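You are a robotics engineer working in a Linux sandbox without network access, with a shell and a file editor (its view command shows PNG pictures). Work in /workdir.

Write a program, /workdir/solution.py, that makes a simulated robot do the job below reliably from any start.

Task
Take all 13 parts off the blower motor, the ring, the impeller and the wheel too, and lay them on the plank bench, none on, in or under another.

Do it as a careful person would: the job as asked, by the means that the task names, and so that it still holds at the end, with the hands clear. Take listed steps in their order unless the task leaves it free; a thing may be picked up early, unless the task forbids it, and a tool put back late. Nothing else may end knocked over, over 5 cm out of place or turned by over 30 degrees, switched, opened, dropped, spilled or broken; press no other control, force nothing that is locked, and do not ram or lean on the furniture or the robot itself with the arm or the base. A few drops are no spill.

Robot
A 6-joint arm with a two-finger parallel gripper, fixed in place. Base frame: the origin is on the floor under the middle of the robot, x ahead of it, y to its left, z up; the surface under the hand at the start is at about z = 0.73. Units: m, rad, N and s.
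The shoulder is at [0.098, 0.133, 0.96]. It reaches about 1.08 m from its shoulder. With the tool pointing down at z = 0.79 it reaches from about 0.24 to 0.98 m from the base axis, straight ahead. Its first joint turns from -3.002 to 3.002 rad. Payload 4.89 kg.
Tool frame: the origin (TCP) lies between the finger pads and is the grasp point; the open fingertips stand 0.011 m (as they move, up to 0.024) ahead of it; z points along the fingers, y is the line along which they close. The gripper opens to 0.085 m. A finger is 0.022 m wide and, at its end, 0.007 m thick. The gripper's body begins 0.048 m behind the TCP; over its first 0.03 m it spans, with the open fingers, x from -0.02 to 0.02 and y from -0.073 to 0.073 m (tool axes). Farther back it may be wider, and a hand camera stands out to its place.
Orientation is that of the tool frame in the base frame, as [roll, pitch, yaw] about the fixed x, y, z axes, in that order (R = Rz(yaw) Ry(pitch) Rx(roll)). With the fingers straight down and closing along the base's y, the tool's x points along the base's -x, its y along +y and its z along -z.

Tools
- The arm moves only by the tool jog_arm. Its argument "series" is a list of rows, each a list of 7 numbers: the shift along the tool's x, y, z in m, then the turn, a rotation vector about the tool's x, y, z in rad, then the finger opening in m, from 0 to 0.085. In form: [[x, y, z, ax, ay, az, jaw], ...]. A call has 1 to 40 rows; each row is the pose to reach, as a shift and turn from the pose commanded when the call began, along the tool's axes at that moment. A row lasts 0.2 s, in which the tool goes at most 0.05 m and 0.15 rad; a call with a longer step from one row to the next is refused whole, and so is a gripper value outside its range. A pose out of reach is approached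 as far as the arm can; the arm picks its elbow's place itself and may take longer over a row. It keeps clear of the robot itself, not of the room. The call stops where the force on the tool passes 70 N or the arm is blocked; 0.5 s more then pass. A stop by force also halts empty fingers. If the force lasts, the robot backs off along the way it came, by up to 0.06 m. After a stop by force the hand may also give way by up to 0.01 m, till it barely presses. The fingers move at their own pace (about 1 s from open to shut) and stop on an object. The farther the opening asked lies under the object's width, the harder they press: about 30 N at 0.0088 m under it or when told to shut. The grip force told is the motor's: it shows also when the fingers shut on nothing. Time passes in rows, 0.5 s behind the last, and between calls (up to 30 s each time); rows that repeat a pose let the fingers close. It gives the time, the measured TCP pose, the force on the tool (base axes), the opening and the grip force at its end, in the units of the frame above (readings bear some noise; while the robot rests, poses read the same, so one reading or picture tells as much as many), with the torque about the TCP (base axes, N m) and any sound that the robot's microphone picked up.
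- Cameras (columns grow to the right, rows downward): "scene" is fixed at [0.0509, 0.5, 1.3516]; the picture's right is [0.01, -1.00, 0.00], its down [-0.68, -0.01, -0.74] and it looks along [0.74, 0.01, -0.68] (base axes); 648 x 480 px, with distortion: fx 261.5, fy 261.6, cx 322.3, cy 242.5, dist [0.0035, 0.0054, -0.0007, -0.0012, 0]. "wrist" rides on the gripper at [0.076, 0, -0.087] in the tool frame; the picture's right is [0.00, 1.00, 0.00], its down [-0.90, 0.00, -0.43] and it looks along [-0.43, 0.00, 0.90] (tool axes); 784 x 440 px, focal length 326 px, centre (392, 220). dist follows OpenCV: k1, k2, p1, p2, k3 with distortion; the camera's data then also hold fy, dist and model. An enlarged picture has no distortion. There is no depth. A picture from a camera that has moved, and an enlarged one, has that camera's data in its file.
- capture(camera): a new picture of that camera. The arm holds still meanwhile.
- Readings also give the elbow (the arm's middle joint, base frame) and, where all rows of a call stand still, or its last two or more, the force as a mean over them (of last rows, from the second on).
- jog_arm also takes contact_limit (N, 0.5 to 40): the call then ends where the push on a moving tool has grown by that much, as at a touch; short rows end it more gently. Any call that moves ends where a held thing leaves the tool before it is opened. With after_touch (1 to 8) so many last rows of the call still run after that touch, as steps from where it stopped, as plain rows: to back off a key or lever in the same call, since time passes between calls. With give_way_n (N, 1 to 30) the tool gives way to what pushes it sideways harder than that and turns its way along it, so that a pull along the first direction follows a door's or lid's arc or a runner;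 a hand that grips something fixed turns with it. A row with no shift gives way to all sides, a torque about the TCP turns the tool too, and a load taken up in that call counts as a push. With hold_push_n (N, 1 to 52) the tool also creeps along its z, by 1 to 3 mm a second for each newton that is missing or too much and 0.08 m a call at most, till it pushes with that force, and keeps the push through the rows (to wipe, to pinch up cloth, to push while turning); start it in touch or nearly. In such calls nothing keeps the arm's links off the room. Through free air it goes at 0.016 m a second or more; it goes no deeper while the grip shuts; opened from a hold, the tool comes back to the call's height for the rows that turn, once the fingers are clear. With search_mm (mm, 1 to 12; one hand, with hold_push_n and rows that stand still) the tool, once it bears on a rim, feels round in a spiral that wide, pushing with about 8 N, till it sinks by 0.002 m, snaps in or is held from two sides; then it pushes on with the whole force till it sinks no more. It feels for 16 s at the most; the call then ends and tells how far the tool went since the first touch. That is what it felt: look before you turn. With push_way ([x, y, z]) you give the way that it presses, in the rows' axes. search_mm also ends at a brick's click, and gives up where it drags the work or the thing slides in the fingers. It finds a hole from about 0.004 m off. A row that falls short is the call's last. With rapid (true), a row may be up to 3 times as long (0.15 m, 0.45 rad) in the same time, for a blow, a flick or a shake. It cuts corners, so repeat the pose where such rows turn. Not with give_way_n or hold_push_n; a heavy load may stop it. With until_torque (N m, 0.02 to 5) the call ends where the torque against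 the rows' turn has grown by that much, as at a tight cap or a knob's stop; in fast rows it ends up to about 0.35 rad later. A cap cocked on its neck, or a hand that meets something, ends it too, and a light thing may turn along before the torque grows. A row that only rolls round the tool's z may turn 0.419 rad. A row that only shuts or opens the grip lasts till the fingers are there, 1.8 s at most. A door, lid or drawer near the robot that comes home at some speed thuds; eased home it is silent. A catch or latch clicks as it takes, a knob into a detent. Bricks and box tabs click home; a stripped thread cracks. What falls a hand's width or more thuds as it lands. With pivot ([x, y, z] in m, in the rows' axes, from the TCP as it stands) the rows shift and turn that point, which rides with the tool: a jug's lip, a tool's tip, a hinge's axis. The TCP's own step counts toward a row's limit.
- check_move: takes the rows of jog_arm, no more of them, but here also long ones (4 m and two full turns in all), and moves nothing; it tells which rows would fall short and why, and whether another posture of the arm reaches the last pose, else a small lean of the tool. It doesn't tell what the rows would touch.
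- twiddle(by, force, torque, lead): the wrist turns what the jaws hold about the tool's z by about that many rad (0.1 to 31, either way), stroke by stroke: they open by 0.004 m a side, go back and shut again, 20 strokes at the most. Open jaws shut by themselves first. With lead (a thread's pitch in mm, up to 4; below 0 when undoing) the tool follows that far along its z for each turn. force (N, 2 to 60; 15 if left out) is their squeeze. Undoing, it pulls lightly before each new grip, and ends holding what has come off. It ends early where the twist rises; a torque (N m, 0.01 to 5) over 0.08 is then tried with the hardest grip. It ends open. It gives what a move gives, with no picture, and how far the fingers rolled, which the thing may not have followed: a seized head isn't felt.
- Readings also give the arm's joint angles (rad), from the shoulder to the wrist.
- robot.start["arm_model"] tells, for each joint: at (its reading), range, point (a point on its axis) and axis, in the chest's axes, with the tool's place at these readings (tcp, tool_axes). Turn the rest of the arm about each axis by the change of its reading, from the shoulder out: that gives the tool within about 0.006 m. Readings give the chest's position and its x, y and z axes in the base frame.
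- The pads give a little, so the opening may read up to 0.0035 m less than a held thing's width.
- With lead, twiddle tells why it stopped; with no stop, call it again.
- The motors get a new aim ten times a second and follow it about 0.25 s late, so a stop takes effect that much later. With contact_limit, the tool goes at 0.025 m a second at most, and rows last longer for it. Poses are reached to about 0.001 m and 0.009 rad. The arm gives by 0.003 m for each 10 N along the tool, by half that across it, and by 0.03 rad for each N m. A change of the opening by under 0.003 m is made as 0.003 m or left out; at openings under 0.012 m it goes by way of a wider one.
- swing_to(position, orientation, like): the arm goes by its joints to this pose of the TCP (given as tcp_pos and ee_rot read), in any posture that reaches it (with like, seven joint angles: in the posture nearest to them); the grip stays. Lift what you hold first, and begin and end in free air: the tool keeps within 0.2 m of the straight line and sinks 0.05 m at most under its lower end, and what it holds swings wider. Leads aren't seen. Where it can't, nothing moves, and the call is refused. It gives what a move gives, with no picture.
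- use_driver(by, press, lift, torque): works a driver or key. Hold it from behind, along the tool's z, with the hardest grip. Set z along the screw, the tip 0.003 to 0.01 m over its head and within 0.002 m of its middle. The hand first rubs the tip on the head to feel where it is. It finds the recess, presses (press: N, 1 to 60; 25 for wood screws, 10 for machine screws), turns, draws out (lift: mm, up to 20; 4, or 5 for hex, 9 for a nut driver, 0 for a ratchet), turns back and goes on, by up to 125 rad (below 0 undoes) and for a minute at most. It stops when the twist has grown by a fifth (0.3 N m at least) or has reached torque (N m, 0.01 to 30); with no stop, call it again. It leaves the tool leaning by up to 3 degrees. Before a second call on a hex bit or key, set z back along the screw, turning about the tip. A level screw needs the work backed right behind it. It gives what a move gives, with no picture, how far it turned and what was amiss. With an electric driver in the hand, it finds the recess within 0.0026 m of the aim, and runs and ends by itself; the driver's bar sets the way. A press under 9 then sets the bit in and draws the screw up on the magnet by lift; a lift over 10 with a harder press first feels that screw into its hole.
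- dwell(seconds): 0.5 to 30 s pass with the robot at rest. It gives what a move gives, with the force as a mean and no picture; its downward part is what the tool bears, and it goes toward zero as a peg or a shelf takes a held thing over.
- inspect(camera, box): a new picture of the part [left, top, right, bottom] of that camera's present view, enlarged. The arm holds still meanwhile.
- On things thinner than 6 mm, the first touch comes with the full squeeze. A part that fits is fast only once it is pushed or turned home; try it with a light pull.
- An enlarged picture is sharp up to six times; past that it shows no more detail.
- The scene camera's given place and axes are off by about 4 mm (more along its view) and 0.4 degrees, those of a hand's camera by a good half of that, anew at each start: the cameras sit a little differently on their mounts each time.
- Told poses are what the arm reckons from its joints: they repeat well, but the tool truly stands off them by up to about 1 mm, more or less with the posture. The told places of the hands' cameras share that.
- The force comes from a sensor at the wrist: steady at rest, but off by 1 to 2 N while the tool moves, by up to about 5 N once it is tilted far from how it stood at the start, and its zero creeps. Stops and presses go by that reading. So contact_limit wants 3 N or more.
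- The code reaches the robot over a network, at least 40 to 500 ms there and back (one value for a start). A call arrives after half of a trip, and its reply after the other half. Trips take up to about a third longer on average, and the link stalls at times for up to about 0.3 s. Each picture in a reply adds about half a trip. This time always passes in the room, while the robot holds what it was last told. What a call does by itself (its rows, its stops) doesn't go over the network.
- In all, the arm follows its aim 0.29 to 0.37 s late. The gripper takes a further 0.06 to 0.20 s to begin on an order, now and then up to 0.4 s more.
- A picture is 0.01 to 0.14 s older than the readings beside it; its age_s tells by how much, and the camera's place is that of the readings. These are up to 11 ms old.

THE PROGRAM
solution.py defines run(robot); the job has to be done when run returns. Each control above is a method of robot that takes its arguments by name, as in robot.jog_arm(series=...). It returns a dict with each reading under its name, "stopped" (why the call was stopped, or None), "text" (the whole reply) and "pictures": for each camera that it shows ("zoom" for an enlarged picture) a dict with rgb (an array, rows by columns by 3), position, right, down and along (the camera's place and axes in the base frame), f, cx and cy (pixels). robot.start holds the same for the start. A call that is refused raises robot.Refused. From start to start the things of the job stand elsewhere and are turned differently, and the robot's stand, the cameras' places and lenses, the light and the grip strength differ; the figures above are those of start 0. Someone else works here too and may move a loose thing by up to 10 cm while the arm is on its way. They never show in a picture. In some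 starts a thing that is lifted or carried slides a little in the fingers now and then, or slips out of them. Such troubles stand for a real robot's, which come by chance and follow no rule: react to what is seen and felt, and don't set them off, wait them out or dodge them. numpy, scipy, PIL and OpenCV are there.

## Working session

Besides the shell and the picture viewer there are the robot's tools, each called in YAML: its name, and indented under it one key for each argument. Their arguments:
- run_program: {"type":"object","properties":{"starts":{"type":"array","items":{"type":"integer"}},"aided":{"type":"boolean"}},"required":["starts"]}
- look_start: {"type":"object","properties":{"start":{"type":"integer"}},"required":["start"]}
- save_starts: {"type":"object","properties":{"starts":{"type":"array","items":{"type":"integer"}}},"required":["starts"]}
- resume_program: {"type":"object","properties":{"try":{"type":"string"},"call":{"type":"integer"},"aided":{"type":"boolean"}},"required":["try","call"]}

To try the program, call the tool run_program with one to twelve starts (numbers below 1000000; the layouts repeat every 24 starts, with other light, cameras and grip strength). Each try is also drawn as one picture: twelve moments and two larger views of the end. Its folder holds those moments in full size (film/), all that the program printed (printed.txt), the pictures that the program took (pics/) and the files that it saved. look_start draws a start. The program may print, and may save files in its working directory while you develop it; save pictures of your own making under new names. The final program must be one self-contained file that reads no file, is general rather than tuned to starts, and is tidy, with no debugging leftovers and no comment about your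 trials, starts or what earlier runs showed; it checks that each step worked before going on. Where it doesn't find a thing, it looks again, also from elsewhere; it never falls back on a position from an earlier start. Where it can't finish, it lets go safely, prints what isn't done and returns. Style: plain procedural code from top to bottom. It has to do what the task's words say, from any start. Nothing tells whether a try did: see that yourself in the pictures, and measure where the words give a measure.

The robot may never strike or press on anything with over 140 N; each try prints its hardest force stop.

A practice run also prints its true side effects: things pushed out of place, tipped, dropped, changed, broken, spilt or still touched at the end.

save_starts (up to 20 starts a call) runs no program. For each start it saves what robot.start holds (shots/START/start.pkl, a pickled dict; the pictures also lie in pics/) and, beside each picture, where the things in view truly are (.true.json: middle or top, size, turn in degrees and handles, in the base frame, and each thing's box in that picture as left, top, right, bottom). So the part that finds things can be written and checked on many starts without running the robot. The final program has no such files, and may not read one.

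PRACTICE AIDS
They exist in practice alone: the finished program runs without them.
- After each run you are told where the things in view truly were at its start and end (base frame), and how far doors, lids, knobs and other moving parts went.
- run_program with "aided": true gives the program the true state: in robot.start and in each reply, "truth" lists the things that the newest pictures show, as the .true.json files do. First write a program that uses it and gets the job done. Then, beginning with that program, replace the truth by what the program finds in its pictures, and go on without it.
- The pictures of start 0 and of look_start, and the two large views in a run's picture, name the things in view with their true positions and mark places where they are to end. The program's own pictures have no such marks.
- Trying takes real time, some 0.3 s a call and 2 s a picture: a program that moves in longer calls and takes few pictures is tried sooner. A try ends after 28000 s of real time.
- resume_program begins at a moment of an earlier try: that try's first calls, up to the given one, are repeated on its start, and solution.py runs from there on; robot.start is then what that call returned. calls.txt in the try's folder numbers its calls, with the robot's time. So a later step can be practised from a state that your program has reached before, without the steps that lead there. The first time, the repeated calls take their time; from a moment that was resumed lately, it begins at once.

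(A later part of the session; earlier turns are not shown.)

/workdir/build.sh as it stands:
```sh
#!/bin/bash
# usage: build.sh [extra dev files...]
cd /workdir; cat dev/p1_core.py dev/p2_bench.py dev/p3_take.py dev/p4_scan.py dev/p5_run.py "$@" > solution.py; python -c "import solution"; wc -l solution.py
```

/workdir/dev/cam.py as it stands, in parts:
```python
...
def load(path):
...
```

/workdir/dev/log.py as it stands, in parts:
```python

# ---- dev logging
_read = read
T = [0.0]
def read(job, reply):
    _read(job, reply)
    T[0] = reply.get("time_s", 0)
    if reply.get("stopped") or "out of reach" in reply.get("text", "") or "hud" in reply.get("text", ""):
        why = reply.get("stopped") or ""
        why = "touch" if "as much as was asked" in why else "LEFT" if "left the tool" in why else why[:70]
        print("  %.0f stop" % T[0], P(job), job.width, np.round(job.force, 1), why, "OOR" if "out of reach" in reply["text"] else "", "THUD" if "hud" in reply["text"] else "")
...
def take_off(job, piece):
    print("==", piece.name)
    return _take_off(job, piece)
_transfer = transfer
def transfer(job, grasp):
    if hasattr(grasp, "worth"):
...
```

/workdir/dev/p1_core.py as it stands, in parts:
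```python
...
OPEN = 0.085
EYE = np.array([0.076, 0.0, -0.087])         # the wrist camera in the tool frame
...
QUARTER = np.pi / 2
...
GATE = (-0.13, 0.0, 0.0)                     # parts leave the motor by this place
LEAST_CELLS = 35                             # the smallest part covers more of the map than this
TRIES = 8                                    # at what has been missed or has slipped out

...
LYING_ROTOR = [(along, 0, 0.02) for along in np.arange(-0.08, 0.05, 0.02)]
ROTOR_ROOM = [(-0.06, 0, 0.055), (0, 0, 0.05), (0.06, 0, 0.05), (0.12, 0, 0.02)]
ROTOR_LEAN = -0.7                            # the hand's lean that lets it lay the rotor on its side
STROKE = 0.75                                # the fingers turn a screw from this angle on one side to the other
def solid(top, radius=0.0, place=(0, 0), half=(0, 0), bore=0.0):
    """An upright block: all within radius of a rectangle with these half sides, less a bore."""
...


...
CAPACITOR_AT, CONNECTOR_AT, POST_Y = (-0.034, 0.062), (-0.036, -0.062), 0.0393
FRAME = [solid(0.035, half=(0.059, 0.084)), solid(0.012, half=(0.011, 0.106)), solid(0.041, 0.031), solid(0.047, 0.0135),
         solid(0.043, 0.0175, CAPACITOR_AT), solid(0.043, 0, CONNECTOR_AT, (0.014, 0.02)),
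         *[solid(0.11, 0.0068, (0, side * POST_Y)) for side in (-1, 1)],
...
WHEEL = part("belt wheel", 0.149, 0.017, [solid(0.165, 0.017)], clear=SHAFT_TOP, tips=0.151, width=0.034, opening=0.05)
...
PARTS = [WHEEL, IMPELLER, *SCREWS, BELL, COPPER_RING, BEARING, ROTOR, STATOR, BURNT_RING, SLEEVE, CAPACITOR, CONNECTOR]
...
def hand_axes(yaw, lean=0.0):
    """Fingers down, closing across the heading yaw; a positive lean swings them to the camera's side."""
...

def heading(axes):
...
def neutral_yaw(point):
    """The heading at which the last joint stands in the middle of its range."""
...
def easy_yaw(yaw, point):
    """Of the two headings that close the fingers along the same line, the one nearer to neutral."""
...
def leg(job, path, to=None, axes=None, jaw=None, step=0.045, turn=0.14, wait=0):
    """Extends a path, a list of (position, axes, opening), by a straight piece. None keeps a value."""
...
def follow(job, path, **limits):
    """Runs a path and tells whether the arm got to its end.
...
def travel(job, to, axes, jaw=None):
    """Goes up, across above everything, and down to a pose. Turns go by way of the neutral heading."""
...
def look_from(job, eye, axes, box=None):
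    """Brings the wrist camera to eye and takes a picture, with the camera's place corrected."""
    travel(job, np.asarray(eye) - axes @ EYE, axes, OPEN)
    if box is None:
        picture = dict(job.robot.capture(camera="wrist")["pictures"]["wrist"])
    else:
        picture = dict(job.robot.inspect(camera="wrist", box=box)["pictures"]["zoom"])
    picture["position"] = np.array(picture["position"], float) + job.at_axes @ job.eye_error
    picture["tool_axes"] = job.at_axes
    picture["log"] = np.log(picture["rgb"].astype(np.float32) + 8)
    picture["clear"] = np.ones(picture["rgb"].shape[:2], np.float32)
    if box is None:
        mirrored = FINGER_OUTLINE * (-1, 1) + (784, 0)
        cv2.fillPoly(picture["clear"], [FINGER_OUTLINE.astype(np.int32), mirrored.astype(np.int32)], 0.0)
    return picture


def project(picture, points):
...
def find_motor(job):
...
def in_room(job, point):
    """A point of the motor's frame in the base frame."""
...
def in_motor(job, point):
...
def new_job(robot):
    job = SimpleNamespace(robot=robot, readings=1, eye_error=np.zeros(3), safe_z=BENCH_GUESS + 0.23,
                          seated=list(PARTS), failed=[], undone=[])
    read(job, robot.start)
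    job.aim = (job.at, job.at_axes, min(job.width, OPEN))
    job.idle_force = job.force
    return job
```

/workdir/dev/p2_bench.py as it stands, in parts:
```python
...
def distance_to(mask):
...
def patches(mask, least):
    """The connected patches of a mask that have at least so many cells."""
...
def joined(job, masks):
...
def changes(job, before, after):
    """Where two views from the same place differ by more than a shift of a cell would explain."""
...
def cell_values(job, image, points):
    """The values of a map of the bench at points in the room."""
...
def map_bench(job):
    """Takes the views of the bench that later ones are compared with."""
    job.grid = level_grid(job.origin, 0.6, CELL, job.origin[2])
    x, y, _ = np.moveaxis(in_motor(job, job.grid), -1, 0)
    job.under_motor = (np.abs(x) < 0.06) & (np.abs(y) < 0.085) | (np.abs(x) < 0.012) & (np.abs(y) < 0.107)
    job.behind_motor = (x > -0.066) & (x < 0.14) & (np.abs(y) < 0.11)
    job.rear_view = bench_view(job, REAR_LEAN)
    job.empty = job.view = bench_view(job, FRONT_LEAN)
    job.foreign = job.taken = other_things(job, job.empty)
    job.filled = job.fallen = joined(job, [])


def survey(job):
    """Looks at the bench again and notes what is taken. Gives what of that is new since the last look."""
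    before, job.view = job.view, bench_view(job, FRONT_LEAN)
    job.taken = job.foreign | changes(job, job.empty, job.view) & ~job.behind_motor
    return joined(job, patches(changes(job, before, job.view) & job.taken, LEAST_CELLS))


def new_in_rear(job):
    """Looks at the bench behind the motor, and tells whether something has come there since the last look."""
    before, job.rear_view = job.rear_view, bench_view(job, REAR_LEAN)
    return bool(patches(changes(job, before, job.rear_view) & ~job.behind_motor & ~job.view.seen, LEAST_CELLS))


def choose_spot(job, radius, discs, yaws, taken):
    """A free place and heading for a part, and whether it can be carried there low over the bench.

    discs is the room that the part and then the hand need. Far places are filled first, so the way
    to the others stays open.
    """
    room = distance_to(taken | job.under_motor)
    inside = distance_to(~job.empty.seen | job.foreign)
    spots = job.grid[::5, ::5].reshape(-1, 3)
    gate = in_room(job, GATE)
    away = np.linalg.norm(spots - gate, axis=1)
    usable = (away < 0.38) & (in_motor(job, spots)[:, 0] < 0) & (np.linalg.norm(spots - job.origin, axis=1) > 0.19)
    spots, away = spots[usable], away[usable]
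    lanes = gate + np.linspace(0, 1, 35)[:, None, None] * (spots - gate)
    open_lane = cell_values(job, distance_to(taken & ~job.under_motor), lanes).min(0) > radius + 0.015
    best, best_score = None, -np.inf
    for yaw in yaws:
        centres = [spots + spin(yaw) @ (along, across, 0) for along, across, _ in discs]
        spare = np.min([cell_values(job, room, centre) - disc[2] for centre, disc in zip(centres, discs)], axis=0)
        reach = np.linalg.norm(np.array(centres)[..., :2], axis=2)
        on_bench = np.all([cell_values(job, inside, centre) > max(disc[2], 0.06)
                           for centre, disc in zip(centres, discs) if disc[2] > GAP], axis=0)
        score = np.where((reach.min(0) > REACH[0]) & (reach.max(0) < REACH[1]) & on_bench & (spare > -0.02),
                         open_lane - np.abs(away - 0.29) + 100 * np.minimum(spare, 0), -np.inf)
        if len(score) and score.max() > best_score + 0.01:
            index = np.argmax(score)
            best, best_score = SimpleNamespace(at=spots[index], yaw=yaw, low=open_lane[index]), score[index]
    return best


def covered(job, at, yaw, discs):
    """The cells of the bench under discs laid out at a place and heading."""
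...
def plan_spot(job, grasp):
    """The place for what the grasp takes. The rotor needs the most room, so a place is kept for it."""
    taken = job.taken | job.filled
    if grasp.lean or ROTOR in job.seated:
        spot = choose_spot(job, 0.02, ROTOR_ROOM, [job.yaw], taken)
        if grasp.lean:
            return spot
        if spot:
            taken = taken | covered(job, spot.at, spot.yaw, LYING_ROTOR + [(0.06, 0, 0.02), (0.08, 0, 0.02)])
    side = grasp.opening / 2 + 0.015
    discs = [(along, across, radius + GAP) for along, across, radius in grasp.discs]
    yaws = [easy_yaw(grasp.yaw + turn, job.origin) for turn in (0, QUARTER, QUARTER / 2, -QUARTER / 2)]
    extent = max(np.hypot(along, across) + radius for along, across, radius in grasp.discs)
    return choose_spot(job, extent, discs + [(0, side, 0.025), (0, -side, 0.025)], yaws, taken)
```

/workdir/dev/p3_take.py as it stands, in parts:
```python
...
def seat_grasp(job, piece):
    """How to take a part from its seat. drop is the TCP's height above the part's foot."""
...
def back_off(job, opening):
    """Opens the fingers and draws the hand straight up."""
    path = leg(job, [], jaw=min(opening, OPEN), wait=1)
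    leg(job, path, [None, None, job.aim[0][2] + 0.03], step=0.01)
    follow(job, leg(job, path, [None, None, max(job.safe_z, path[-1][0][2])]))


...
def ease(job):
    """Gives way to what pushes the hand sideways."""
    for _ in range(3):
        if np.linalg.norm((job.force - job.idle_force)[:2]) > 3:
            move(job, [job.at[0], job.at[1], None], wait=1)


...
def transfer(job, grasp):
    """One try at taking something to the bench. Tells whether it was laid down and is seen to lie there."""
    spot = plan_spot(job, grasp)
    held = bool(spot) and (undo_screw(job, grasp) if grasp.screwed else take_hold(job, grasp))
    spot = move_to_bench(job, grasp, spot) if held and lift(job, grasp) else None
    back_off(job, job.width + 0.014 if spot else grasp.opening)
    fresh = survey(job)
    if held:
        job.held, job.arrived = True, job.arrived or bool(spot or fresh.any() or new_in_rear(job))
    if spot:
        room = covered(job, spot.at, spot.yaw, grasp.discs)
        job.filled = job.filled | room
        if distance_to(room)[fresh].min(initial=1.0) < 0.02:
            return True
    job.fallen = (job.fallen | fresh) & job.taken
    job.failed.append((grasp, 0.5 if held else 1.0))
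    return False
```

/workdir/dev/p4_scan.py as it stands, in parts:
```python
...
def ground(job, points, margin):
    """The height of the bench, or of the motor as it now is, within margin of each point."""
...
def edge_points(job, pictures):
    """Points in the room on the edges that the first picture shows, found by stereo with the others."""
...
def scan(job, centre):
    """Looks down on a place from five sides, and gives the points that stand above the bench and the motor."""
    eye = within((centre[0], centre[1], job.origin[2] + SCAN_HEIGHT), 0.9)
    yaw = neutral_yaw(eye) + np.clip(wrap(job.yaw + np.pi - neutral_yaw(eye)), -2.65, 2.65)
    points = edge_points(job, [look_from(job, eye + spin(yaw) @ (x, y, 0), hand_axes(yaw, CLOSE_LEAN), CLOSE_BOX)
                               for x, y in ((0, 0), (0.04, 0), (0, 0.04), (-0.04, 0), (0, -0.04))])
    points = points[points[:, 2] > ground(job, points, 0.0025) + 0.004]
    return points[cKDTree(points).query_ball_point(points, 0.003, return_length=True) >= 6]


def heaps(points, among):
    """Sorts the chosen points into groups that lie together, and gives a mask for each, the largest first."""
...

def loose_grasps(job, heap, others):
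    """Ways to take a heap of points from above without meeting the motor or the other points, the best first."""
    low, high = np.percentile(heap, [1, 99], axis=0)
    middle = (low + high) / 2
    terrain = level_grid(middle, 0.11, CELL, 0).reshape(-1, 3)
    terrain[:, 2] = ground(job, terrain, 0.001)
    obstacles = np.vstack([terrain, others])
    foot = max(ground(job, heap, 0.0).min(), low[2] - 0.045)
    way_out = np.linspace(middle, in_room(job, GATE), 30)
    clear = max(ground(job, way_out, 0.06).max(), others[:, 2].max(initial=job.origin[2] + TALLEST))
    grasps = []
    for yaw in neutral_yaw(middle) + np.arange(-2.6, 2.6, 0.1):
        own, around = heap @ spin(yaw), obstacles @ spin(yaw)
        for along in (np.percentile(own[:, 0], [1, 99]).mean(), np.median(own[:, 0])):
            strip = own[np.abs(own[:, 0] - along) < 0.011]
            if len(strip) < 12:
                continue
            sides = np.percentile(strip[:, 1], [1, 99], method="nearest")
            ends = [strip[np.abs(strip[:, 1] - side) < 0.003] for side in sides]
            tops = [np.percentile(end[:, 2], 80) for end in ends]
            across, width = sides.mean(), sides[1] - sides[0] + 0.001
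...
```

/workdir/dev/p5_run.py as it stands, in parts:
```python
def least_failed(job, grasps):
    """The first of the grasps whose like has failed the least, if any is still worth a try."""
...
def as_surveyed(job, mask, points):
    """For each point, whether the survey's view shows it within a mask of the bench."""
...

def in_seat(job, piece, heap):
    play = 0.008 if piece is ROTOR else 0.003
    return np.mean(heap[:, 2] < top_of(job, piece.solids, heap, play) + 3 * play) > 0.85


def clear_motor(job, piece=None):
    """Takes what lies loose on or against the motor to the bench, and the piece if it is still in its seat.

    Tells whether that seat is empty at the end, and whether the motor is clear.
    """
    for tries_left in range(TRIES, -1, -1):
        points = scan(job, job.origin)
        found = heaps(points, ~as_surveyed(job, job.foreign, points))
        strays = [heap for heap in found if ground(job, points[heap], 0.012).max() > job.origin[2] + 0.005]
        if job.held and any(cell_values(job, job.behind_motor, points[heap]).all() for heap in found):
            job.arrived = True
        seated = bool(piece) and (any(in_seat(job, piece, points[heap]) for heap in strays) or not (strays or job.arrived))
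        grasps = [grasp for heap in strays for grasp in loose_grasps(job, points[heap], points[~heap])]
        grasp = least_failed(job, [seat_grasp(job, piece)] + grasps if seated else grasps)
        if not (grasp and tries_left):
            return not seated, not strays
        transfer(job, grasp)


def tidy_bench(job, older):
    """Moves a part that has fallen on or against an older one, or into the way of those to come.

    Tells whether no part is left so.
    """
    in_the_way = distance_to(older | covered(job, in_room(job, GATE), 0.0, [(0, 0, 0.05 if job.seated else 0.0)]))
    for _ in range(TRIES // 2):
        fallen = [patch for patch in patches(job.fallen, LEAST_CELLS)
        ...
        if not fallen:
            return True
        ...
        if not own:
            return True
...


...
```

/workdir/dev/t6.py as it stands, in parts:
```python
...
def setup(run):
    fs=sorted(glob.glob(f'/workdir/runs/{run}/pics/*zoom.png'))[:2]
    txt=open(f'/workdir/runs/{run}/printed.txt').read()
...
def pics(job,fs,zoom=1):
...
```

View /workdir/runs/016_start4/film.png

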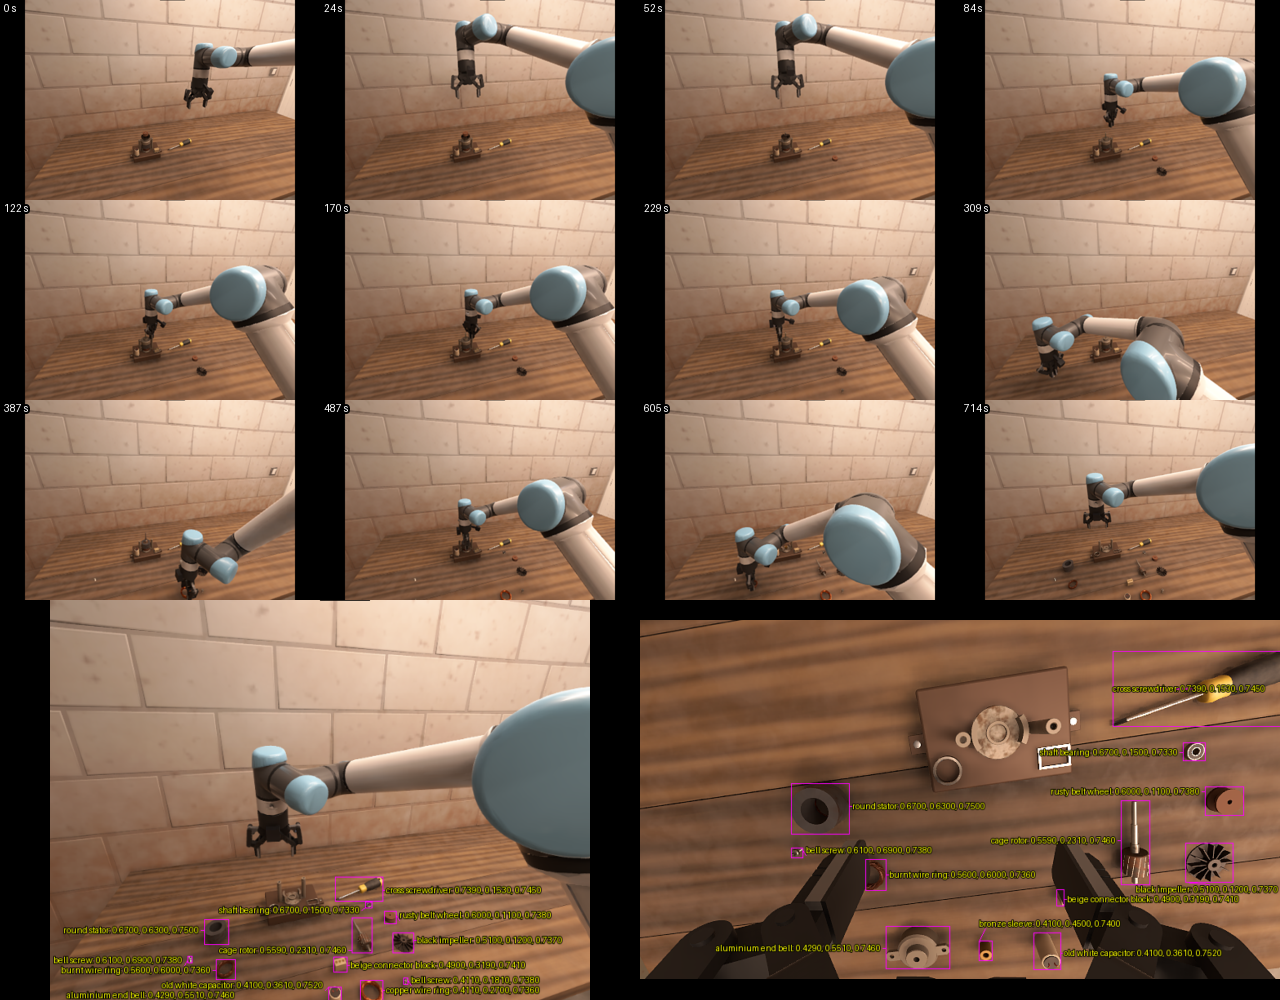

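```bash
cd /workdir; awk '$2>450 && $2<458' runs/016_start4/calls.txt
cat > dev/x.py <<'EOF'


def run(robot):
    r = robot.dwell(seconds=0.5)
    robot.start.update(r)
    job = new_job(robot)
    job.aim = (job.at, job.at_axes, 0.0)
    global read
    _r = read
    def read(job, reply):
        _r(job, reply); print(reply["text"][:900]); print()
    print(r["text"])
    back_off(job, 0.022)
    print(robot.check_move(series=[[0,0,0,0,0,0,0.022], [*(job.at_axes.T@[0,0,0.1]),0,0,0,0.022]])["text"])
EOF
./build.sh dev/x.py
```

```text
120 451.7 s jog_arm
121 453.4 s jog_arm
122 455.8 s jog_arm
123 456.7 s jog_arm
124 456.8 s capture
919 solution.py
```

resume_program:
  try: "runs/016_start4"
  call: 121

```text
start 4: the program ran to its end; ended at 457 s after 3 calls; force stops 0; side effects: none; picture: runs/017_start4/film.png
truly, at the start (base frame, m): plank bench top [0.7, -0.09, 0.73], turned -90.0 degrees; burnt wire ring middle [0.73, 0.4, 0.777], turned -90.0 degrees; round stator middle [0.73, 0.4, 0.805], turned -90.0 degrees; aluminium end bell middle [0.73, 0.4, 0.841], turned -90.0 degrees; bell screw middle [0.73, 0.361, 0.842], turned -90.0 degrees; black impeller middle [0.73, 0.4, 0.872], turned -90.0 degrees; rusty belt wheel middle [0.73, 0.4, 0.887], turned -90.0 degrees; old white capacitor middle [0.696, 0.462, 0.787], turned -90.0 degrees; beige connector block middle [0.694, 0.338, 0.776], turned -90.0 degrees; cross screwdriver middle [0.739, 0.153, 0.745], turned 102.0 degrees
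truly, at the end (base frame, m): plank bench top [0.7, -0.09, 0.73], turned -90.0 degrees; burnt wire ring middle [0.73, 0.4, 0.777], turned -90.0 degrees; round stator middle [0.73, 0.4, 0.805], turned -90.0 degrees; cage rotor middle [0.441, 0.663, 0.746], turned -87.0 degrees; aluminium end bell middle [0.429, 0.551, 0.746], turned -90.0 degrees; old white capacitor middle [0.696, 0.462, 0.787], turned -90.0 degrees; beige connector block middle [0.694, 0.338, 0.776], turned -90.0 degrees
time_s: 454.4
tcp_pos: [0.4706, 0.6714, 0.7544]
ee_rot: [3.138, -0.869, -3.14]
wrist_force: [0.5, 1.7, 0.7]
mean force: [0.67, 2.13, 0.68]
wrist_torque: [-0.22, -0.1, 0.26]
grip_width: 0.0075
grip_force: 35.2
joint angles: [0.695, 1.454, 0.0, 0.199, 0.916, 1.058, 0.492]
elbow: [0.3799, 0.2763, 1.01]
chest position: [-0.0001, 0.0, 0.96]
chest axes: [[1.0, 0.0, 0.0], [0.0, 1.0, 0.0], [0.0, 0.0, 1.0]]
time_s: 456.9
tcp_pos: [0.4691, 0.6695, 0.8504]
ee_rot: [3.137, -0.866, 3.135]
wrist_force: [1.0, 2.5, 0.5]
wrist_torque: [-0.21, 0.02, 0.3]
grip_width: 0.0221
grip_force: 0.1
joint angles: [0.693, 1.396, 0.0, 0.072, 0.738, 1.054, 0.501]
elbow: [0.3771, 0.273, 1.0339]
out of reach, approached as far as the arm can: row 8 (row 8: joint 3 at its end (1 is at the shoulder); short by 0.022 m and 0.0 rad)
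joints allow a turn about the tool's z of: [2.443, -3.491]
chest position: [-0.0001, 0.0, 0.96]
chest axes: [[1.0, 0.0, 0.0], [0.0, 1.0, 0.0], [0.0, 0.0, 1.0]]

would fall short: row 2 (row 2: joint 3 at its end (1 is at the shoulder); short by 0.078 m and 0.0 rad; no clear posture reaches the last pose from here; it does with the tool turned by [0.332, 0.0, -0.401] rad about the base axes)
```

```bash
cd /workdir; cat dev/t9.py; cat dev/t5.py | head -20; ls runs/016_start4/pics | grep -v json | head -30; grep -n capture runs/016_start4/calls.txt | head -20
```

```text
import sys,glob; sys.path.insert(0,'/workdir/dev')
from t6 import setup,pics
exec(''.join(open(f'/workdir/dev/{f}.py').read() for f in ('p1_core','p2_bench')))
run=sys.argv[1]; job=setup(run); F=sorted(glob.glob(f'/workdir/runs/{run}/pics/*wrist.png'))
F=[f for f in F if pics(job,[f],0)[0]['position'][2]>1.275]; it=iter(pics(job,F,0))
look_from=lambda *a: next(it)
map_bench(job); out=[]
def vis(v,m,col,im=None):
    im=np.uint8(np.clip(np.exp(v.colour)-8,0,255)*1.3)[...,::-1].copy() if im is None else im
    im[m&~ndimage.binary_erosion(m)]=col; return im
for k in range(len(F)-2):
    survey(job); fresh=job.fresh; print([int(p.sum()) for p in patches(fresh,1)]); out.append(vis(job.view,fresh,(0,255,0),vis(job.view,job.taken,(255,255,0)))[90:380,120:480])
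out=[out[k] for k in (0,2,6,7,8,9)]
cv2.imwrite('/workdir/pics/a.png',cv2.resize(np.vstack([np.hstack(out[:3]),np.hstack(out[3:])]),None,fx=1.5,fy=1.5))
import sys,glob,re,time; sys.path.insert(0,'/workdir/dev')
from t1 import prep, load
exec(open('/workdir/dev/p1_core.py').read()+open('/workdir/dev/p2_bench.py').read())
def sweep(pictures, floor):
    first = pictures[0]
    bands = [blur(p["log"], 0.8) - blur(p["log"], 4.0) for p in pictures]
    rows, columns = np.indices(first["rgb"].shape[:2])
    rays = (first["along"] + (columns[..., None] - first["cx"]) / first["f"] * first["right"]
            + (rows[..., None] - first["cy"]) / first["f"] * first["down"])
    rays = rays / rays[..., 2:]
    corners = rays[[0, 0, -1, -1], [0, -1, 0, -1]]
    pixels = np.float32([columns[[0, 0, -1, -1], [0, -1, 0, -1]], rows[[0, 0, -1, -1], [0, -1, 0, -1]]]).T
    heights = floor + 0.35 - 1 / np.linspace(1 / 0.362, 1 / 0.16, 110)
    costs = []
    for z in heights:
        pair = []
        for picture, band in zip(pictures[1:], bands[1:]):
            there = np.c_[project(picture, first["position"] + corners * (z - first["position"][2]))]
            warped = cv2.warpPerspective(band, cv2.getPerspectiveTransform(pixels, there), rows.shape[::-1],
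                                         flags=cv2.INTER_LINEAR | cv2.WARP_INVERSE_MAP)
000_scene.png
000_wrist.png
002_wrist.png
005_zoom.png
008_zoom.png
013_wrist.png
016_wrist.png
030_wrist.png
043_wrist.png
075_wrist.png
103_wrist.png
106_zoom.png
108_zoom.png
110_zoom.png
112_zoom.png
114_zoom.png
126_wrist.png
137_wrist.png
148_wrist.png
160_wrist.png
164_wrist.png
166_zoom.png
168_zoom.png
170_zoom.png
172_zoom.png
174_zoom.png
185_wrist.png
187_zoom.png
189_zoom.png
192_zoom.png
2:2 2.1 s capture
10:10 22.5 s capture
12:12 24.3 s capture
22:22 51.9 s capture
32:32 81.3 s capture
53:53 201.1 s capture
74:74 320.3 s capture
94:94 365.7 s capture
104:104 398.2 s capture
114:114 429.0 s capture
124:124 456.8 s capture
128:128 461.6 s capture
148:148 505.6 s capture
179:179 566.4 s capture
200:200 613.2 s capture
210:210 644.1 s capture
220:220 672.4 s capture
231:231 703.3 s capture
```

```bash
cd /workdir; cat > dev/t10.py <<'EOF'
import sys,glob; sys.path.insert(0,'/workdir/dev')
from t6 import setup,pics
exec(''.join(open(f'/workdir/dev/{f}.py').read() for f in ('p1_core','p2_bench')))
out=[]
for run,spot in (('016_start4',(-0.121,0.29)),('016_start3',(-0.111,0.279))):
    job=setup(run); F=sorted(glob.glob(f'/workdir/runs/{run}/pics/*wrist.png'))
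    F=[f for f in F if pics(job,[f],0)[0]['position'][2]>1.275]; it=iter(pics(job,F,0))
    look_from=lambda *a: next(it)
    map_bench(job)
    for k in range(4):
        before=job.view; survey(job); ch=changes(job,before,job.view); print([int(p.sum()) for p in patches(ch,1)],[int(p.sum()) for p in patches(ch&job.taken,1)])
    u,v=project(job.view.picture,in_room(job,(*spot,0))); u,v=int(u),int(v); print(u,v)
    out.append(cv2.resize(job.view.picture['rgb'][max(v-25,0):v+25,u-30:u+30,::-1],(480,400),interpolation=cv2.INTER_NEAREST))
    full=job.view.picture['rgb'][...,::-1]
cv2.imwrite('/workdir/pics/a.png',np.vstack([np.hstack(out),np.pad(full,((0,0),(0,176),(0,0)))]))
EOF
python dev/t10.py
```

```text
[8, 444, 34, 8, 29, 9, 9, 8, 34, 20, 39, 853, 10] [8, 444, 34, 39, 10]
[742, 18, 1388, 9] [733, 9]
[73, 21, 8, 17, 27, 15, 30, 10] [72, 21, 8, 15]
[14, 18, 25, 80, 13, 9, 15, 21, 10] [14, 18, 19, 6, 15]
564 180
[440, 20, 8, 24, 23, 13, 23, 829] [440, 8, 24, 13]
[13, 744, 8, 27, 38, 10, 9, 1439] [13, 735, 18, 9, 9]
[65, 15, 24, 11, 8, 17] [64, 15, 8]
[10, 21, 9, 13, 9, 10, 35] [10, 18, 9, 12, 9]
557 185
```

View /workdir/pics/a.png

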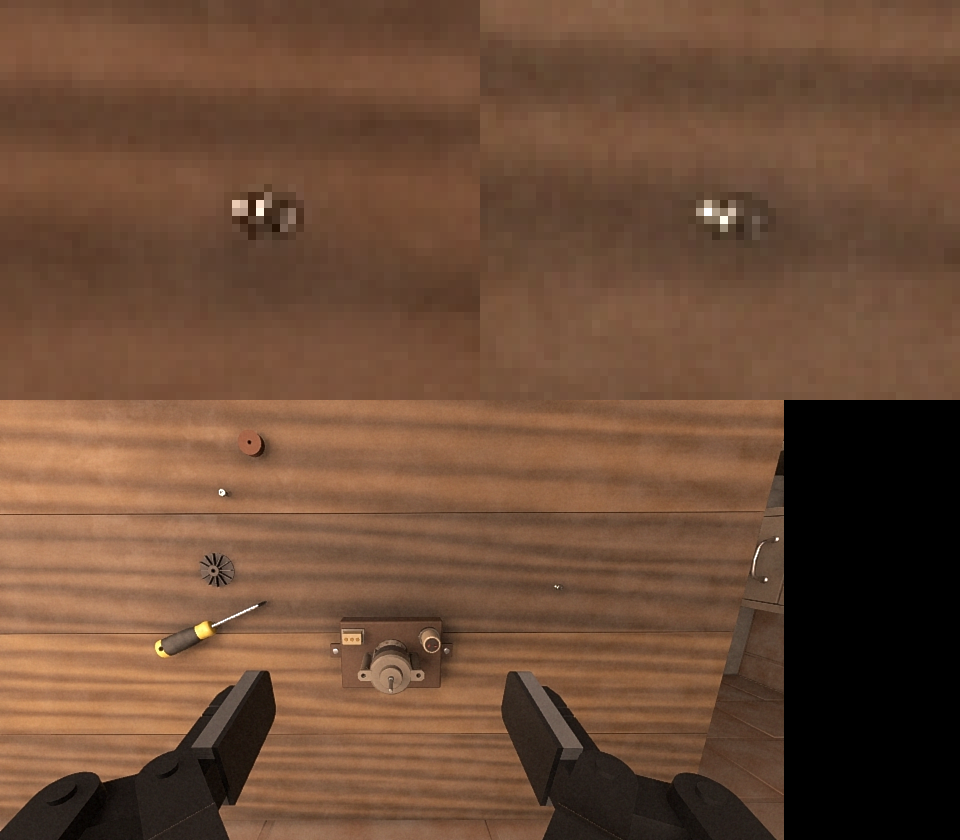

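```bash
cd /workdir; python - <<'EOF'
def sub(p,a,b):
    s=open(p).read(); assert s.count(a)==1,(p,a,s.count(a)); open(p,'w').write(s.replace(a,b))
p='dev/p1_core.py'
sub(p,'''LEAST_CELLS = 35                             # the smallest part covers more of the map than this
''','''SPECK = 45                                   # cells; a glint may change this much of a thing that lies still
''')
sub(p,'''ROTOR_ROOM = [(-0.06, 0, 0.055), (0, 0, 0.05), (0.06, 0, 0.05), (0.12, 0, 0.02)]
''','''ROTOR_ROOM = [(-0.06, 0, 0.055), (0, 0, 0.05), (0.06, 0, 0.05), (0.12, 0, 0.03), (0.22, 0, 0.0)]    # last: the wrist
''')
sub(p,'''    travel(job, np.asarray(eye) - axes @ EYE, axes, OPEN)
''','''    for _ in range(3):
        if travel(job, np.asarray(eye) - axes @ EYE, axes, OPEN):
            break
''')
p='dev/p2_bench.py'
sub(p,'''    job.taken = job.foreign | changes(job, job.empty, job.view) & ~job.behind_motor
    return joined(job, patches(changes(job, before, job.view) & job.taken, LEAST_CELLS))
''','''    room, job.taken = distance_to(job.taken), job.foreign | changes(job, job.empty, job.view) & ~job.behind_motor
    return joined(job, [patch for patch in patches(changes(job, before, job.view) & job.taken, 8)
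                        if patch.sum() > SPECK or room[patch].min() > 0.006])
''')
sub(p,'~job.view.seen, LEAST_CELLS))','~job.view.seen, SPECK // 2))')
sub(p,'''    yaws = [easy_yaw(grasp.yaw + turn, job.origin) for turn in (0, QUARTER, QUARTER / 2, -QUARTER / 2)]
''','''    yaws = grasp.yaw + QUARTER * np.array([0, 0.5, -0.5, 1, -1])
    yaws = yaws[np.abs(yaws - neutral_yaw(job.origin)) < 1.8]
''')
p='dev/p3_take.py'
sub(p,'''    """Opens the fingers and draws the hand straight up."""
    path = leg(job, [], jaw=min(opening, OPEN), wait=1)
    leg(job, path, [None, None, job.aim[0][2] + 0.03], step=0.01)
    follow(job, leg(job, path, [None, None, max(job.safe_z, path[-1][0][2])]))
''','''    """Opens the fingers and draws the hand straight up. A leaning hand rights itself once it is clear."""
    path = leg(job, [], jaw=min(opening, OPEN), wait=1)
    leg(job, path, [None, None, job.aim[0][2] + 0.04], step=0.01)
    follow(job, leg(job, path, [None, None, max(job.safe_z, path[-1][0][2])], hand_axes(heading(job.aim[1]))))
''')
p='dev/p4_scan.py'
sub(p,'''    points = points[points[:, 2] > ground(job, points, 0.0025) + 0.004]
''','''    sight = points + np.linspace(0, 0.4, 25)[:, None, None] * (eye - points)
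    points = points[(sight[..., 2] > ground(job, sight, 0.0025) + 0.004).all(0)]
''')
sub(p,'''    """Looks down on a place from five sides, and gives the points that stand above the bench and the motor."""
''','''    """Looks down on a place from five sides, and gives the points that stand above the bench and the motor.

    Points that the motor would hide are mismatches.
    """
''')
sub(p,'''    for yaw in neutral_yaw(middle) + np.arange(-2.6, 2.6, 0.1):
''','''    for yaw in (neutral_yaw(middle) + neutral_yaw(job.origin)) / 2 + np.arange(-2.4, 2.4, 0.1):
''')
p='dev/p5_run.py'
s=open(p).read().replace('LEAST_CELLS','8'); open(p,'w').write(s)
EOF
cat > dev/t10.py <<'EOF'
import sys,glob; sys.path.insert(0,'/workdir/dev')
from t6 import setup,pics
exec(''.join(open(f'/workdir/dev/{f}.py').read() for f in ('p1_core','p2_bench')))
for run in sys.argv[1:]:
    job=setup(run); F=sorted(glob.glob(f'/workdir/runs/{run}/pics/*wrist.png'))
    F=[f for f in F if pics(job,[f],0)[0]['position'][2]>1.275]; it=iter(pics(job,F,0))
    look_from=lambda *a: next(it)
    map_bench(job); print(run)
    for k in range(len(F)-2):
        fresh=survey(job); print([(int(p.sum()),np.round(in_motor(job,job.grid[p].mean(0))[:2],2).tolist()) for p in patches(fresh,1)], len(patches(job.taken,1)))
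EOF
python dev/t10.py 016_start4 016_start3 016_start14
cat > dev/t11.py <<'EOF'
import sys,glob
exec(''.join(open(f'/workdir/dev/{f}.py').read() for f in ('p1_core','p2_bench','p4_scan')))
for f,n in (('016_start3/scan8',13),('016_start3/scan9',13),('016_start3/scan1',4),('016_start4/scan6',13),('016_start9/scan6',13),('016_start14/scan1',5),('016_start4/scan3',9)):
    job=SimpleNamespace(origin=np.zeros(3),yaw=0,seated=PARTS[n:]); points=np.load(f'/workdir/runs/{f}.npy'); eye=np.array([0,0,0.35])
    sight = points + np.linspace(0, 0.4, 25)[:, None, None] * (eye - points)
    p = points[(sight[..., 2] > ground(job, sight, 0.0025) + 0.004).all(0)]
    print(f,[(int(h.sum()), np.round(np.percentile(p[h], [1, 99], axis=0) * 1000).astype(int).T.tolist()) for h in heaps(p, np.ones(len(p), bool))])
EOF
python dev/t11.py
```

```text
016_start4
[(8, [-0.23, -0.16]), (444, [-0.13, -0.29])] 3
[(733, [-0.22, -0.28])] 3
[(72, [-0.32, -0.22])] 4
[(19, [-0.12, 0.29])] 5
[(1508, [-0.29, 0.16])] 6
[(779, [-0.32, -0.13])] 7
[(130, [-0.06, -0.25])] 8
[(892, [-0.3, 0.27]), (1598, [-0.05, 0.24])] 10
[(964, [-0.18, -0.16])] 10
[(147, [-0.2, -0.17]), (604, [-0.17, 0.2])] 11
[(182, [-0.31, 0.06]), (62, [-0.2, -0.16])] 12
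[(483, [-0.32, -0.03]), (53, [-0.2, -0.17])] 13
[(363, [-0.23, -0.07]), (17, [-0.23, -0.14])] 15
016_start3
[(440, [-0.33, -0.21])] 5
[(735, [-0.14, -0.29])] 6
[(64, [-0.26, -0.26])] 7
[(18, [-0.11, 0.28])] 9
[(1490, [-0.3, 0.15]), (78, [-0.03, -0.33]), (50, [0.0, -0.41])] 9
[(781, [-0.23, -0.34])] 11
[(154, [-0.2, -0.23])] 11
[(827, [-0.3, 0.27]), (192, [-0.32, 0.18]), (54, [-0.3, 0.16]), (130, [-0.28, 0.14]), (1530, [-0.07, 0.22])] 13
[(942, [-0.31, -0.05])] 13
[(46, [-0.32, -0.04]), (55, [-0.23, -0.36]), (1508, [-0.13, 0.05])] 13
[(149, [-0.31, -0.04])] 14
[(50, [-0.32, -0.04]), (60, [-0.31, -0.04]), (1423, [-0.26, 0.34])] 13
[(632, [-0.33, -0.3])] 14
[(49, [-0.32, -0.04]), (55, [-0.3, -0.05]), (157, [-0.23, 0.08])] 15
[(54, [-0.32, -0.04]), (78, [-0.3, -0.04]), (555, [-0.1, -0.38])] 16
[(316, [-0.25, -0.18])] 17
[] 17
016_start14
[(423, [-0.34, -0.2])] 2
[(738, [-0.34, 0.2])] 3
[(71, [-0.29, -0.25])] 4
[(44, [-0.27, 0.25])] 5
[(1695, [-0.21, 0.01])] 7
[(1710, [-0.21, -0.18])] 6
[(786, [-0.09, -0.27])] 7
[(136, [-0.19, -0.28]), (56, [-0.1, -0.29])] 8
[(881, [-0.24, 0.03])] 9
[(1604, [-0.26, -0.33])] 10
[(629, [-0.14, -0.35])] 11
[(187, [-0.35, -0.27])] 12
[(392, [-0.23, 0.2])] 14
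[(394, [-0.04, -0.37])] 14
016_start3/scan8 [(500, [[-108, -48], [179, 227], [5, 46]]), (36, [[-23, -17], [54, 62], [47, 48]]), (27, [[-89, -84], [-215, -208], [4, 8]])]
016_start3/scan9 [(328, [[-99, -51], [178, 220], [5, 42]]), (66, [[-94, -74], [219, 230], [4, 9]]), (55, [[-89, -80], [-220, -210], [4, 8]])]
016_start3/scan1 [(29, [[-89, -85], [-219, -212], [4, 7]])]
016_start4/scan6 [(342, [[-84, -35], [197, 224], [4, 41]]), (186, [[-12, 2], [-207, -148], [4, 8]]), (167, [[-148, -112], [-171, -161], [11, 18]])]
016_start9/scan6 [(78, [[-129, -117], [-7, 11], [4, 9]]), (37, [[-171, -158], [-192, -187], [5, 11]])]
016_start14/scan1 [(440, [[-41, 11], [-217, -116], [5, 15]])]
016_start4/scan3 [(273, [[-83, -38], [199, 220], [5, 44]]), (215, [[-13, 2], [-207, -147], [5, 12]])]
```

```bash
cd /workdir; cat > dev/t12.py <<'EOF'
import sys,glob; sys.path.insert(0,'/workdir/dev')
from t6 import setup,pics
exec(''.join(open(f'/workdir/dev/{f}.py').read() for f in ('p1_core','p2_bench','p4_scan')))
out=[]
for run in sys.argv[1:]:
    job=setup(run); job.seated=[]
    F=sorted(glob.glob(f'/workdir/runs/{run}/pics/*zoom.png'))
    F=F[-10:-5] if run=='016_start3' else F[-5:]
    P=pics(job,F); X=edge_points(job,P); M=in_motor(job,X); h=X[:,2]-ground(job,X,0.0025)
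    r=np.hypot(*(M[:,:2]-CAPACITOR_AT).T); s=(r>0.012)&(r<0.019)&(M[:,2]>0.03); print(run,'cap rim',s.sum(),np.percentile(M[s,2],[5,25,50,75,95,99]).round(4))
    s=(np.abs(M[:,:2]-CONNECTOR_AT)<(0.015,0.021)).all(1)&(M[:,2]>0.03); print('  conn',s.sum(),np.percentile(M[s,2],[5,25,50,75,95,99]).round(4))
    on=ground(job,X,0.012)>job.origin[2]+0.005; print('  resid on motor',np.percentile(h[on],[50,90,99,99.9]).round(4),(h[on]>0.004).sum(),(h[on]>0.005).sum())
    im=P[0]['rgb'][...,::-1].copy(); u,v=project(P[0],X); 
    for a,b,c in zip(np.int32(np.round(u)),np.int32(np.round(v)),h):
        if 0<=b<im.shape[0] and 0<=a<im.shape[1]: im[b,a]=(0,0,255) if c>0.004 else (0,255,255) if c>0.002 else (0,255,0)
    out.append(im[60:400,200:600])
cv2.imwrite('/workdir/pics/a.png',cv2.resize(np.vstack([np.hstack(out[:2]),np.hstack(out[2:4])]),None,fx=1.5,fy=1.5,interpolation=cv2.INTER_NEAREST))
EOF
python dev/t12.py 016_start3 016_start4 016_start9 016_start14
```

```text
016_start3 cap rim 357 [0.0394 0.0421 0.0437 0.045  0.0475 0.0479]
  conn 437 [0.0384 0.0404 0.0411 0.0419 0.0434 0.0438]
  resid on motor [-0.0019  0.0014  0.011   0.0272] 244 200
016_start4 cap rim 358 [0.0393 0.041  0.0416 0.043  0.0461 0.0473]
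  conn 438 [0.0378 0.0385 0.0388 0.0399 0.0411 0.0414]
  resid on motor [-0.0032 -0.0001  0.0144  0.0192] 148 140
016_start9 cap rim 354 [0.0386 0.0418 0.0431 0.0444 0.0456 0.0474]
  conn 439 [0.035  0.0397 0.0405 0.041  0.0421 0.0424]
  resid on motor [-0.003   0.0006  0.0147  0.0267] 92 87
016_start14 cap rim 416 [0.0387 0.0403 0.0412 0.0419 0.0434 0.0438]
  conn 443 [0.0374 0.0384 0.0387 0.039  0.0394 0.0398]
  resid on motor [-0.004  -0.001   0.0006  0.0257] 17 17
```

View /workdir/pics/a.png

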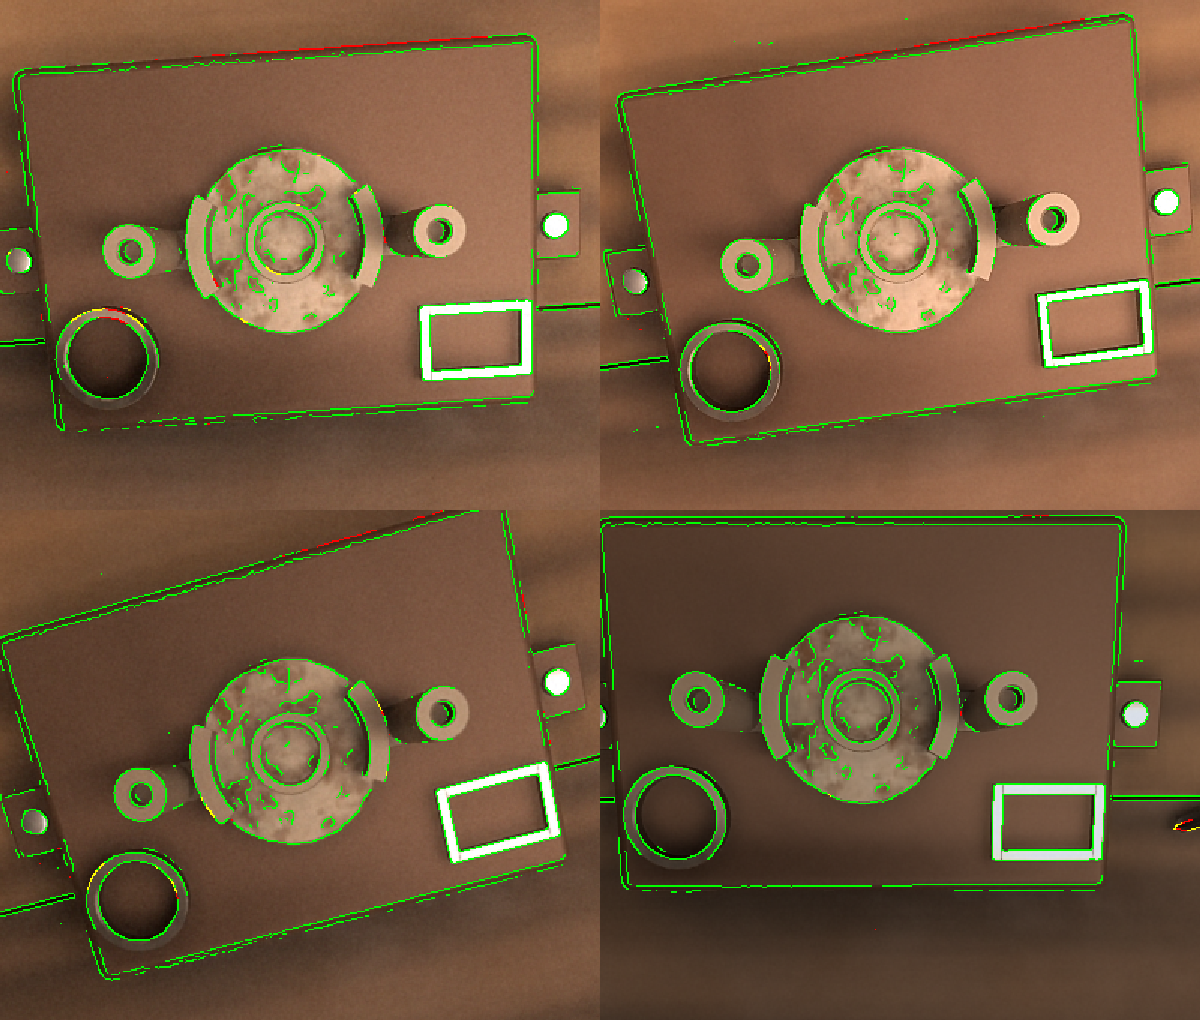

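```bash
cd /workdir; cat > sub.py <<'EOF'
def sub(p,a,b):
    s=open(p).read(); assert s.count(a)==1,(p,a,s.count(a)); open(p,'w').write(s.replace(a,b))
EOF
python - <<'EOF'
from sub import sub
sub('dev/p1_core.py','solid(0.043, 0.0175, CAPACITOR_AT)','solid(0.045, 0.0175, CAPACITOR_AT)')
sub('dev/p1_core.py','seated=list(PARTS), failed=[], undone=[])','seated=list(PARTS), undone=[])')
p='dev/p2_bench.py'
sub(p,'job.filled = job.fallen = joined(job, [])','job.filled = joined(job, [])')
sub(p,'''Gives what of that is new since the last look."""''','''Gives the patches that are new since the last look."""''')
sub(p,'''    return joined(job, [patch for patch in patches(changes(job, before, job.view) & job.taken, 8)
                        if patch.sum() > SPECK or room[patch].min() > 0.006])
''','''    return [patch for patch in patches(changes(job, before, job.view) & job.taken, 8)
            if patch.sum() > SPECK or room[patch].min() > 0.006]
''')
sub(p,'''    open_lane = cell_values(job, distance_to(taken & ~job.under_motor), lanes).min(0) > radius + 0.015
''','''    blocked = (cell_values(job, distance_to(taken & ~job.under_motor), lanes) < radius + 0.015).mean(0)
    over_foreign = cell_values(job, distance_to(job.foreign), lanes).min(0) < radius + 0.015
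    ease_of_way = (blocked == 0) - blocked - 0.5 * over_foreign - np.abs(away - 0.29)
''')
sub(p,'''                         open_lane - np.abs(away - 0.29) + 100 * np.minimum(spare, 0), -np.inf)''','''                         ease_of_way + 100 * np.minimum(spare, 0), -np.inf)''')
sub(p,'low=open_lane[index])','low=blocked[index] == 0)')
p='dev/p3_take.py'
s=open(p).read(); i=s.index('    fresh = survey(job)\n')
open(p,'w').write(s[:i]+'''    fresh = survey(job)
    if held:
        job.held, job.arrived = True, job.arrived or bool(spot or fresh or new_in_rear(job))
        job.fallen = max(fresh, key=lambda patch: patch.sum() - 0.7 * job.older[patch].sum(), default=joined(job, []))
    if spot:
        room = covered(job, spot.at, spot.yaw, grasp.discs)
        job.filled = job.filled | room
        if distance_to(room)[joined(job, fresh)].min(initial=1.0) < 0.02:
            job.fallen = joined(job, [])
            return True
    job.failed.append((grasp, 0.5 if held else 1.0))
    return False
''')
p='dev/p5_run.py'
s=open(p).read(); i=s.index('def tidy_bench'); j=s.index('def run(')
open(p,'w').write(s[:i]+'''def tidy_bench(job):
    """Moves a part that has fallen on or against an older one, or into the way of those to come.

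    Tells whether it lies apart from the older ones at the end.
    """
    parts = job.older & ~job.foreign
    gate = covered(job, in_room(job, GATE), 0.0, [(0, 0, 0.05)] if job.seated else [])
    for _ in range(TRIES // 2):
        if not touches(job.fallen, parts | gate) or touches(job.fallen, job.foreign):
            break
        points = scan(job, job.grid[job.fallen].mean(0))
        new, old = as_surveyed(job, job.fallen, points), as_surveyed(job, job.older, points)
        own = [heap for heap in heaps(points, new | ~old) if new[heap].mean() > 0.3][:1]
        if not own:
            break
        near = cKDTree(points[own[0], :2]).query(points[:, :2])[0] < 0.012
        beneath = [heap for heap in heaps(points, as_surveyed(job, parts, points) & ~own[0]) if near[heap].any()][:1]
        grasp = least_failed(job, [grasp for heap in own + beneath for grasp in loose_grasps(job, points, heap)])
        if not grasp:
            break
        transfer(job, grasp)
    return not touches(job.fallen, parts)


# ---------------------------------------------------------------- the job

def begin_step(job):
    """Starts the record of one step: what lay on the bench before it, and what has happened in it."""
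    job.older, job.fallen, job.failed = job.taken, joined(job, []), []
    job.held = job.arrived = False


def take_off(job, piece):
    """Moves a part to the bench, going after it where it is missed or slips out. Tells whether its seat is empty."""
    begin_step(job)
    job.seated.remove(piece)
    if transfer(job, seat_grasp(job, piece)):
        return True
    off, clear = clear_motor(job, piece)
    if not tidy_bench(job):
        job.undone.append(f"the {piece.name} may lie on or against another part")
    if not off and job.held and clear:
        job.undone.append(f"the {piece.name} slipped out and was not seen again")
    elif not off:
        job.seated.insert(0, piece)
    return piece not in job.seated


def strip_motor(job):
    if not find_motor(job):
        job.undone.append("the motor was not found")
        return
    map_bench(job)
    for piece in PARTS:
        if not take_off(job, piece):
            return
    begin_step(job)
    if not clear_motor(job)[1]:
        job.undone.append("a loose part still lies on or against the motor")
    if not tidy_bench(job):
        job.undone.append("a part may lie on or against another")
    survey(job)
    if len(patches(job.taken & ~job.foreign, 8)) < len(PARTS):
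        job.undone.append("not all parts can be seen to lie apart")


'''+s[j:])
sub(p,'loose_grasps(job, points[heap], points[~heap])]\n        grasp = least_failed(job, [seat','loose_grasps(job, points, heap)]\n        grasp = least_failed(job, [seat')
sub(p,'''def in_seat(''','''def touches(mask, other):
    return distance_to(other)[mask].min(initial=1.0) < 0.004


def in_seat(''')
p='dev/p4_scan.py'
sub(p,'''def loose_grasps(job, heap, others):
    """Ways to take a heap of points from above without meeting the motor or the other points, the best first."""
''','''def loose_grasps(job, points, chosen):
    """Ways to take the chosen points from above without meeting the motor or the other points, the best first."""
    heap, others = points[chosen], points[~chosen]
''')
p='dev/log.py'
s=open(p).read()
s=s.replace('# ---- dev logging\n','''# ---- dev logging
import pickle, builtins
_LOG = open("log.txt", "w", buffering=1)
np.set_printoptions(suppress=True, linewidth=200)
def print(*a):
    builtins.print(*a, file=_LOG)
    if isinstance(a[0], str) and a[0].startswith(("All 13", "Not done", "END")):
        builtins.print(*a)
''')
s=s.replace('''    print("==", piece.name)
''','''    print("==", piece.name)
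    if piece is WHEEL:
        pickle.dump(dict(origin=job.origin, yaw=job.yaw, eye_error=job.eye_error), open("job.pkl", "wb"))
''')
open(p,'w').write(s)
EOF
cat > dev/inject.py <<'EOF'


# ---- dev: practice drops
import random
_rng = random.Random()
CHANCE = 0.4
_follow, _lift0, _carry0 = follow, lift, carry
DROP = dict(armed=None, phase=None, count=0)
def follow(job, path, **limits):
    if DROP["armed"] and DROP["armed"] == DROP["phase"] and len(path) > 1:
        DROP["armed"] = None
        k = _rng.randrange(len(path)) if DROP["phase"] == "lift" else int(_rng.random() ** 1.6 * (len(path) - 1))
        if DROP["phase"] == "lift":
            _follow(job, path[:k + 1], **limits)
            path, k = [job.aim], 0
        cut = path[:k] + [(p, a, min(job.width + 0.008, OPEN)) for p, a, _ in path[k:k + 2]]
        _follow(job, cut)
        _follow(job, [(job.aim[0], job.aim[1], 0.0)])
        DROP["count"] += 1
        print("  %.0f INJECT" % T[0], DROP["phase"], P(job))
        return False
    return _follow(job, path, **limits)
def lift(job, grasp):
    u = _rng.random()
    DROP["armed"] = None if u > CHANCE * (0.5 if job.failed else 1) else "lift" if _rng.random() < 0.3 else "carry"
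    DROP["phase"] = "lift"
    r = _lift0(job, grasp)
    DROP["phase"] = None
    return r
def carry(job, grasp, spot):
    DROP["phase"] = "carry"
    r = _carry0(job, grasp, spot)
    DROP["phase"] = None
    return r
EOF
./build.sh dev/log.py dev/inject.py
```

```text
1025 solution.py
```

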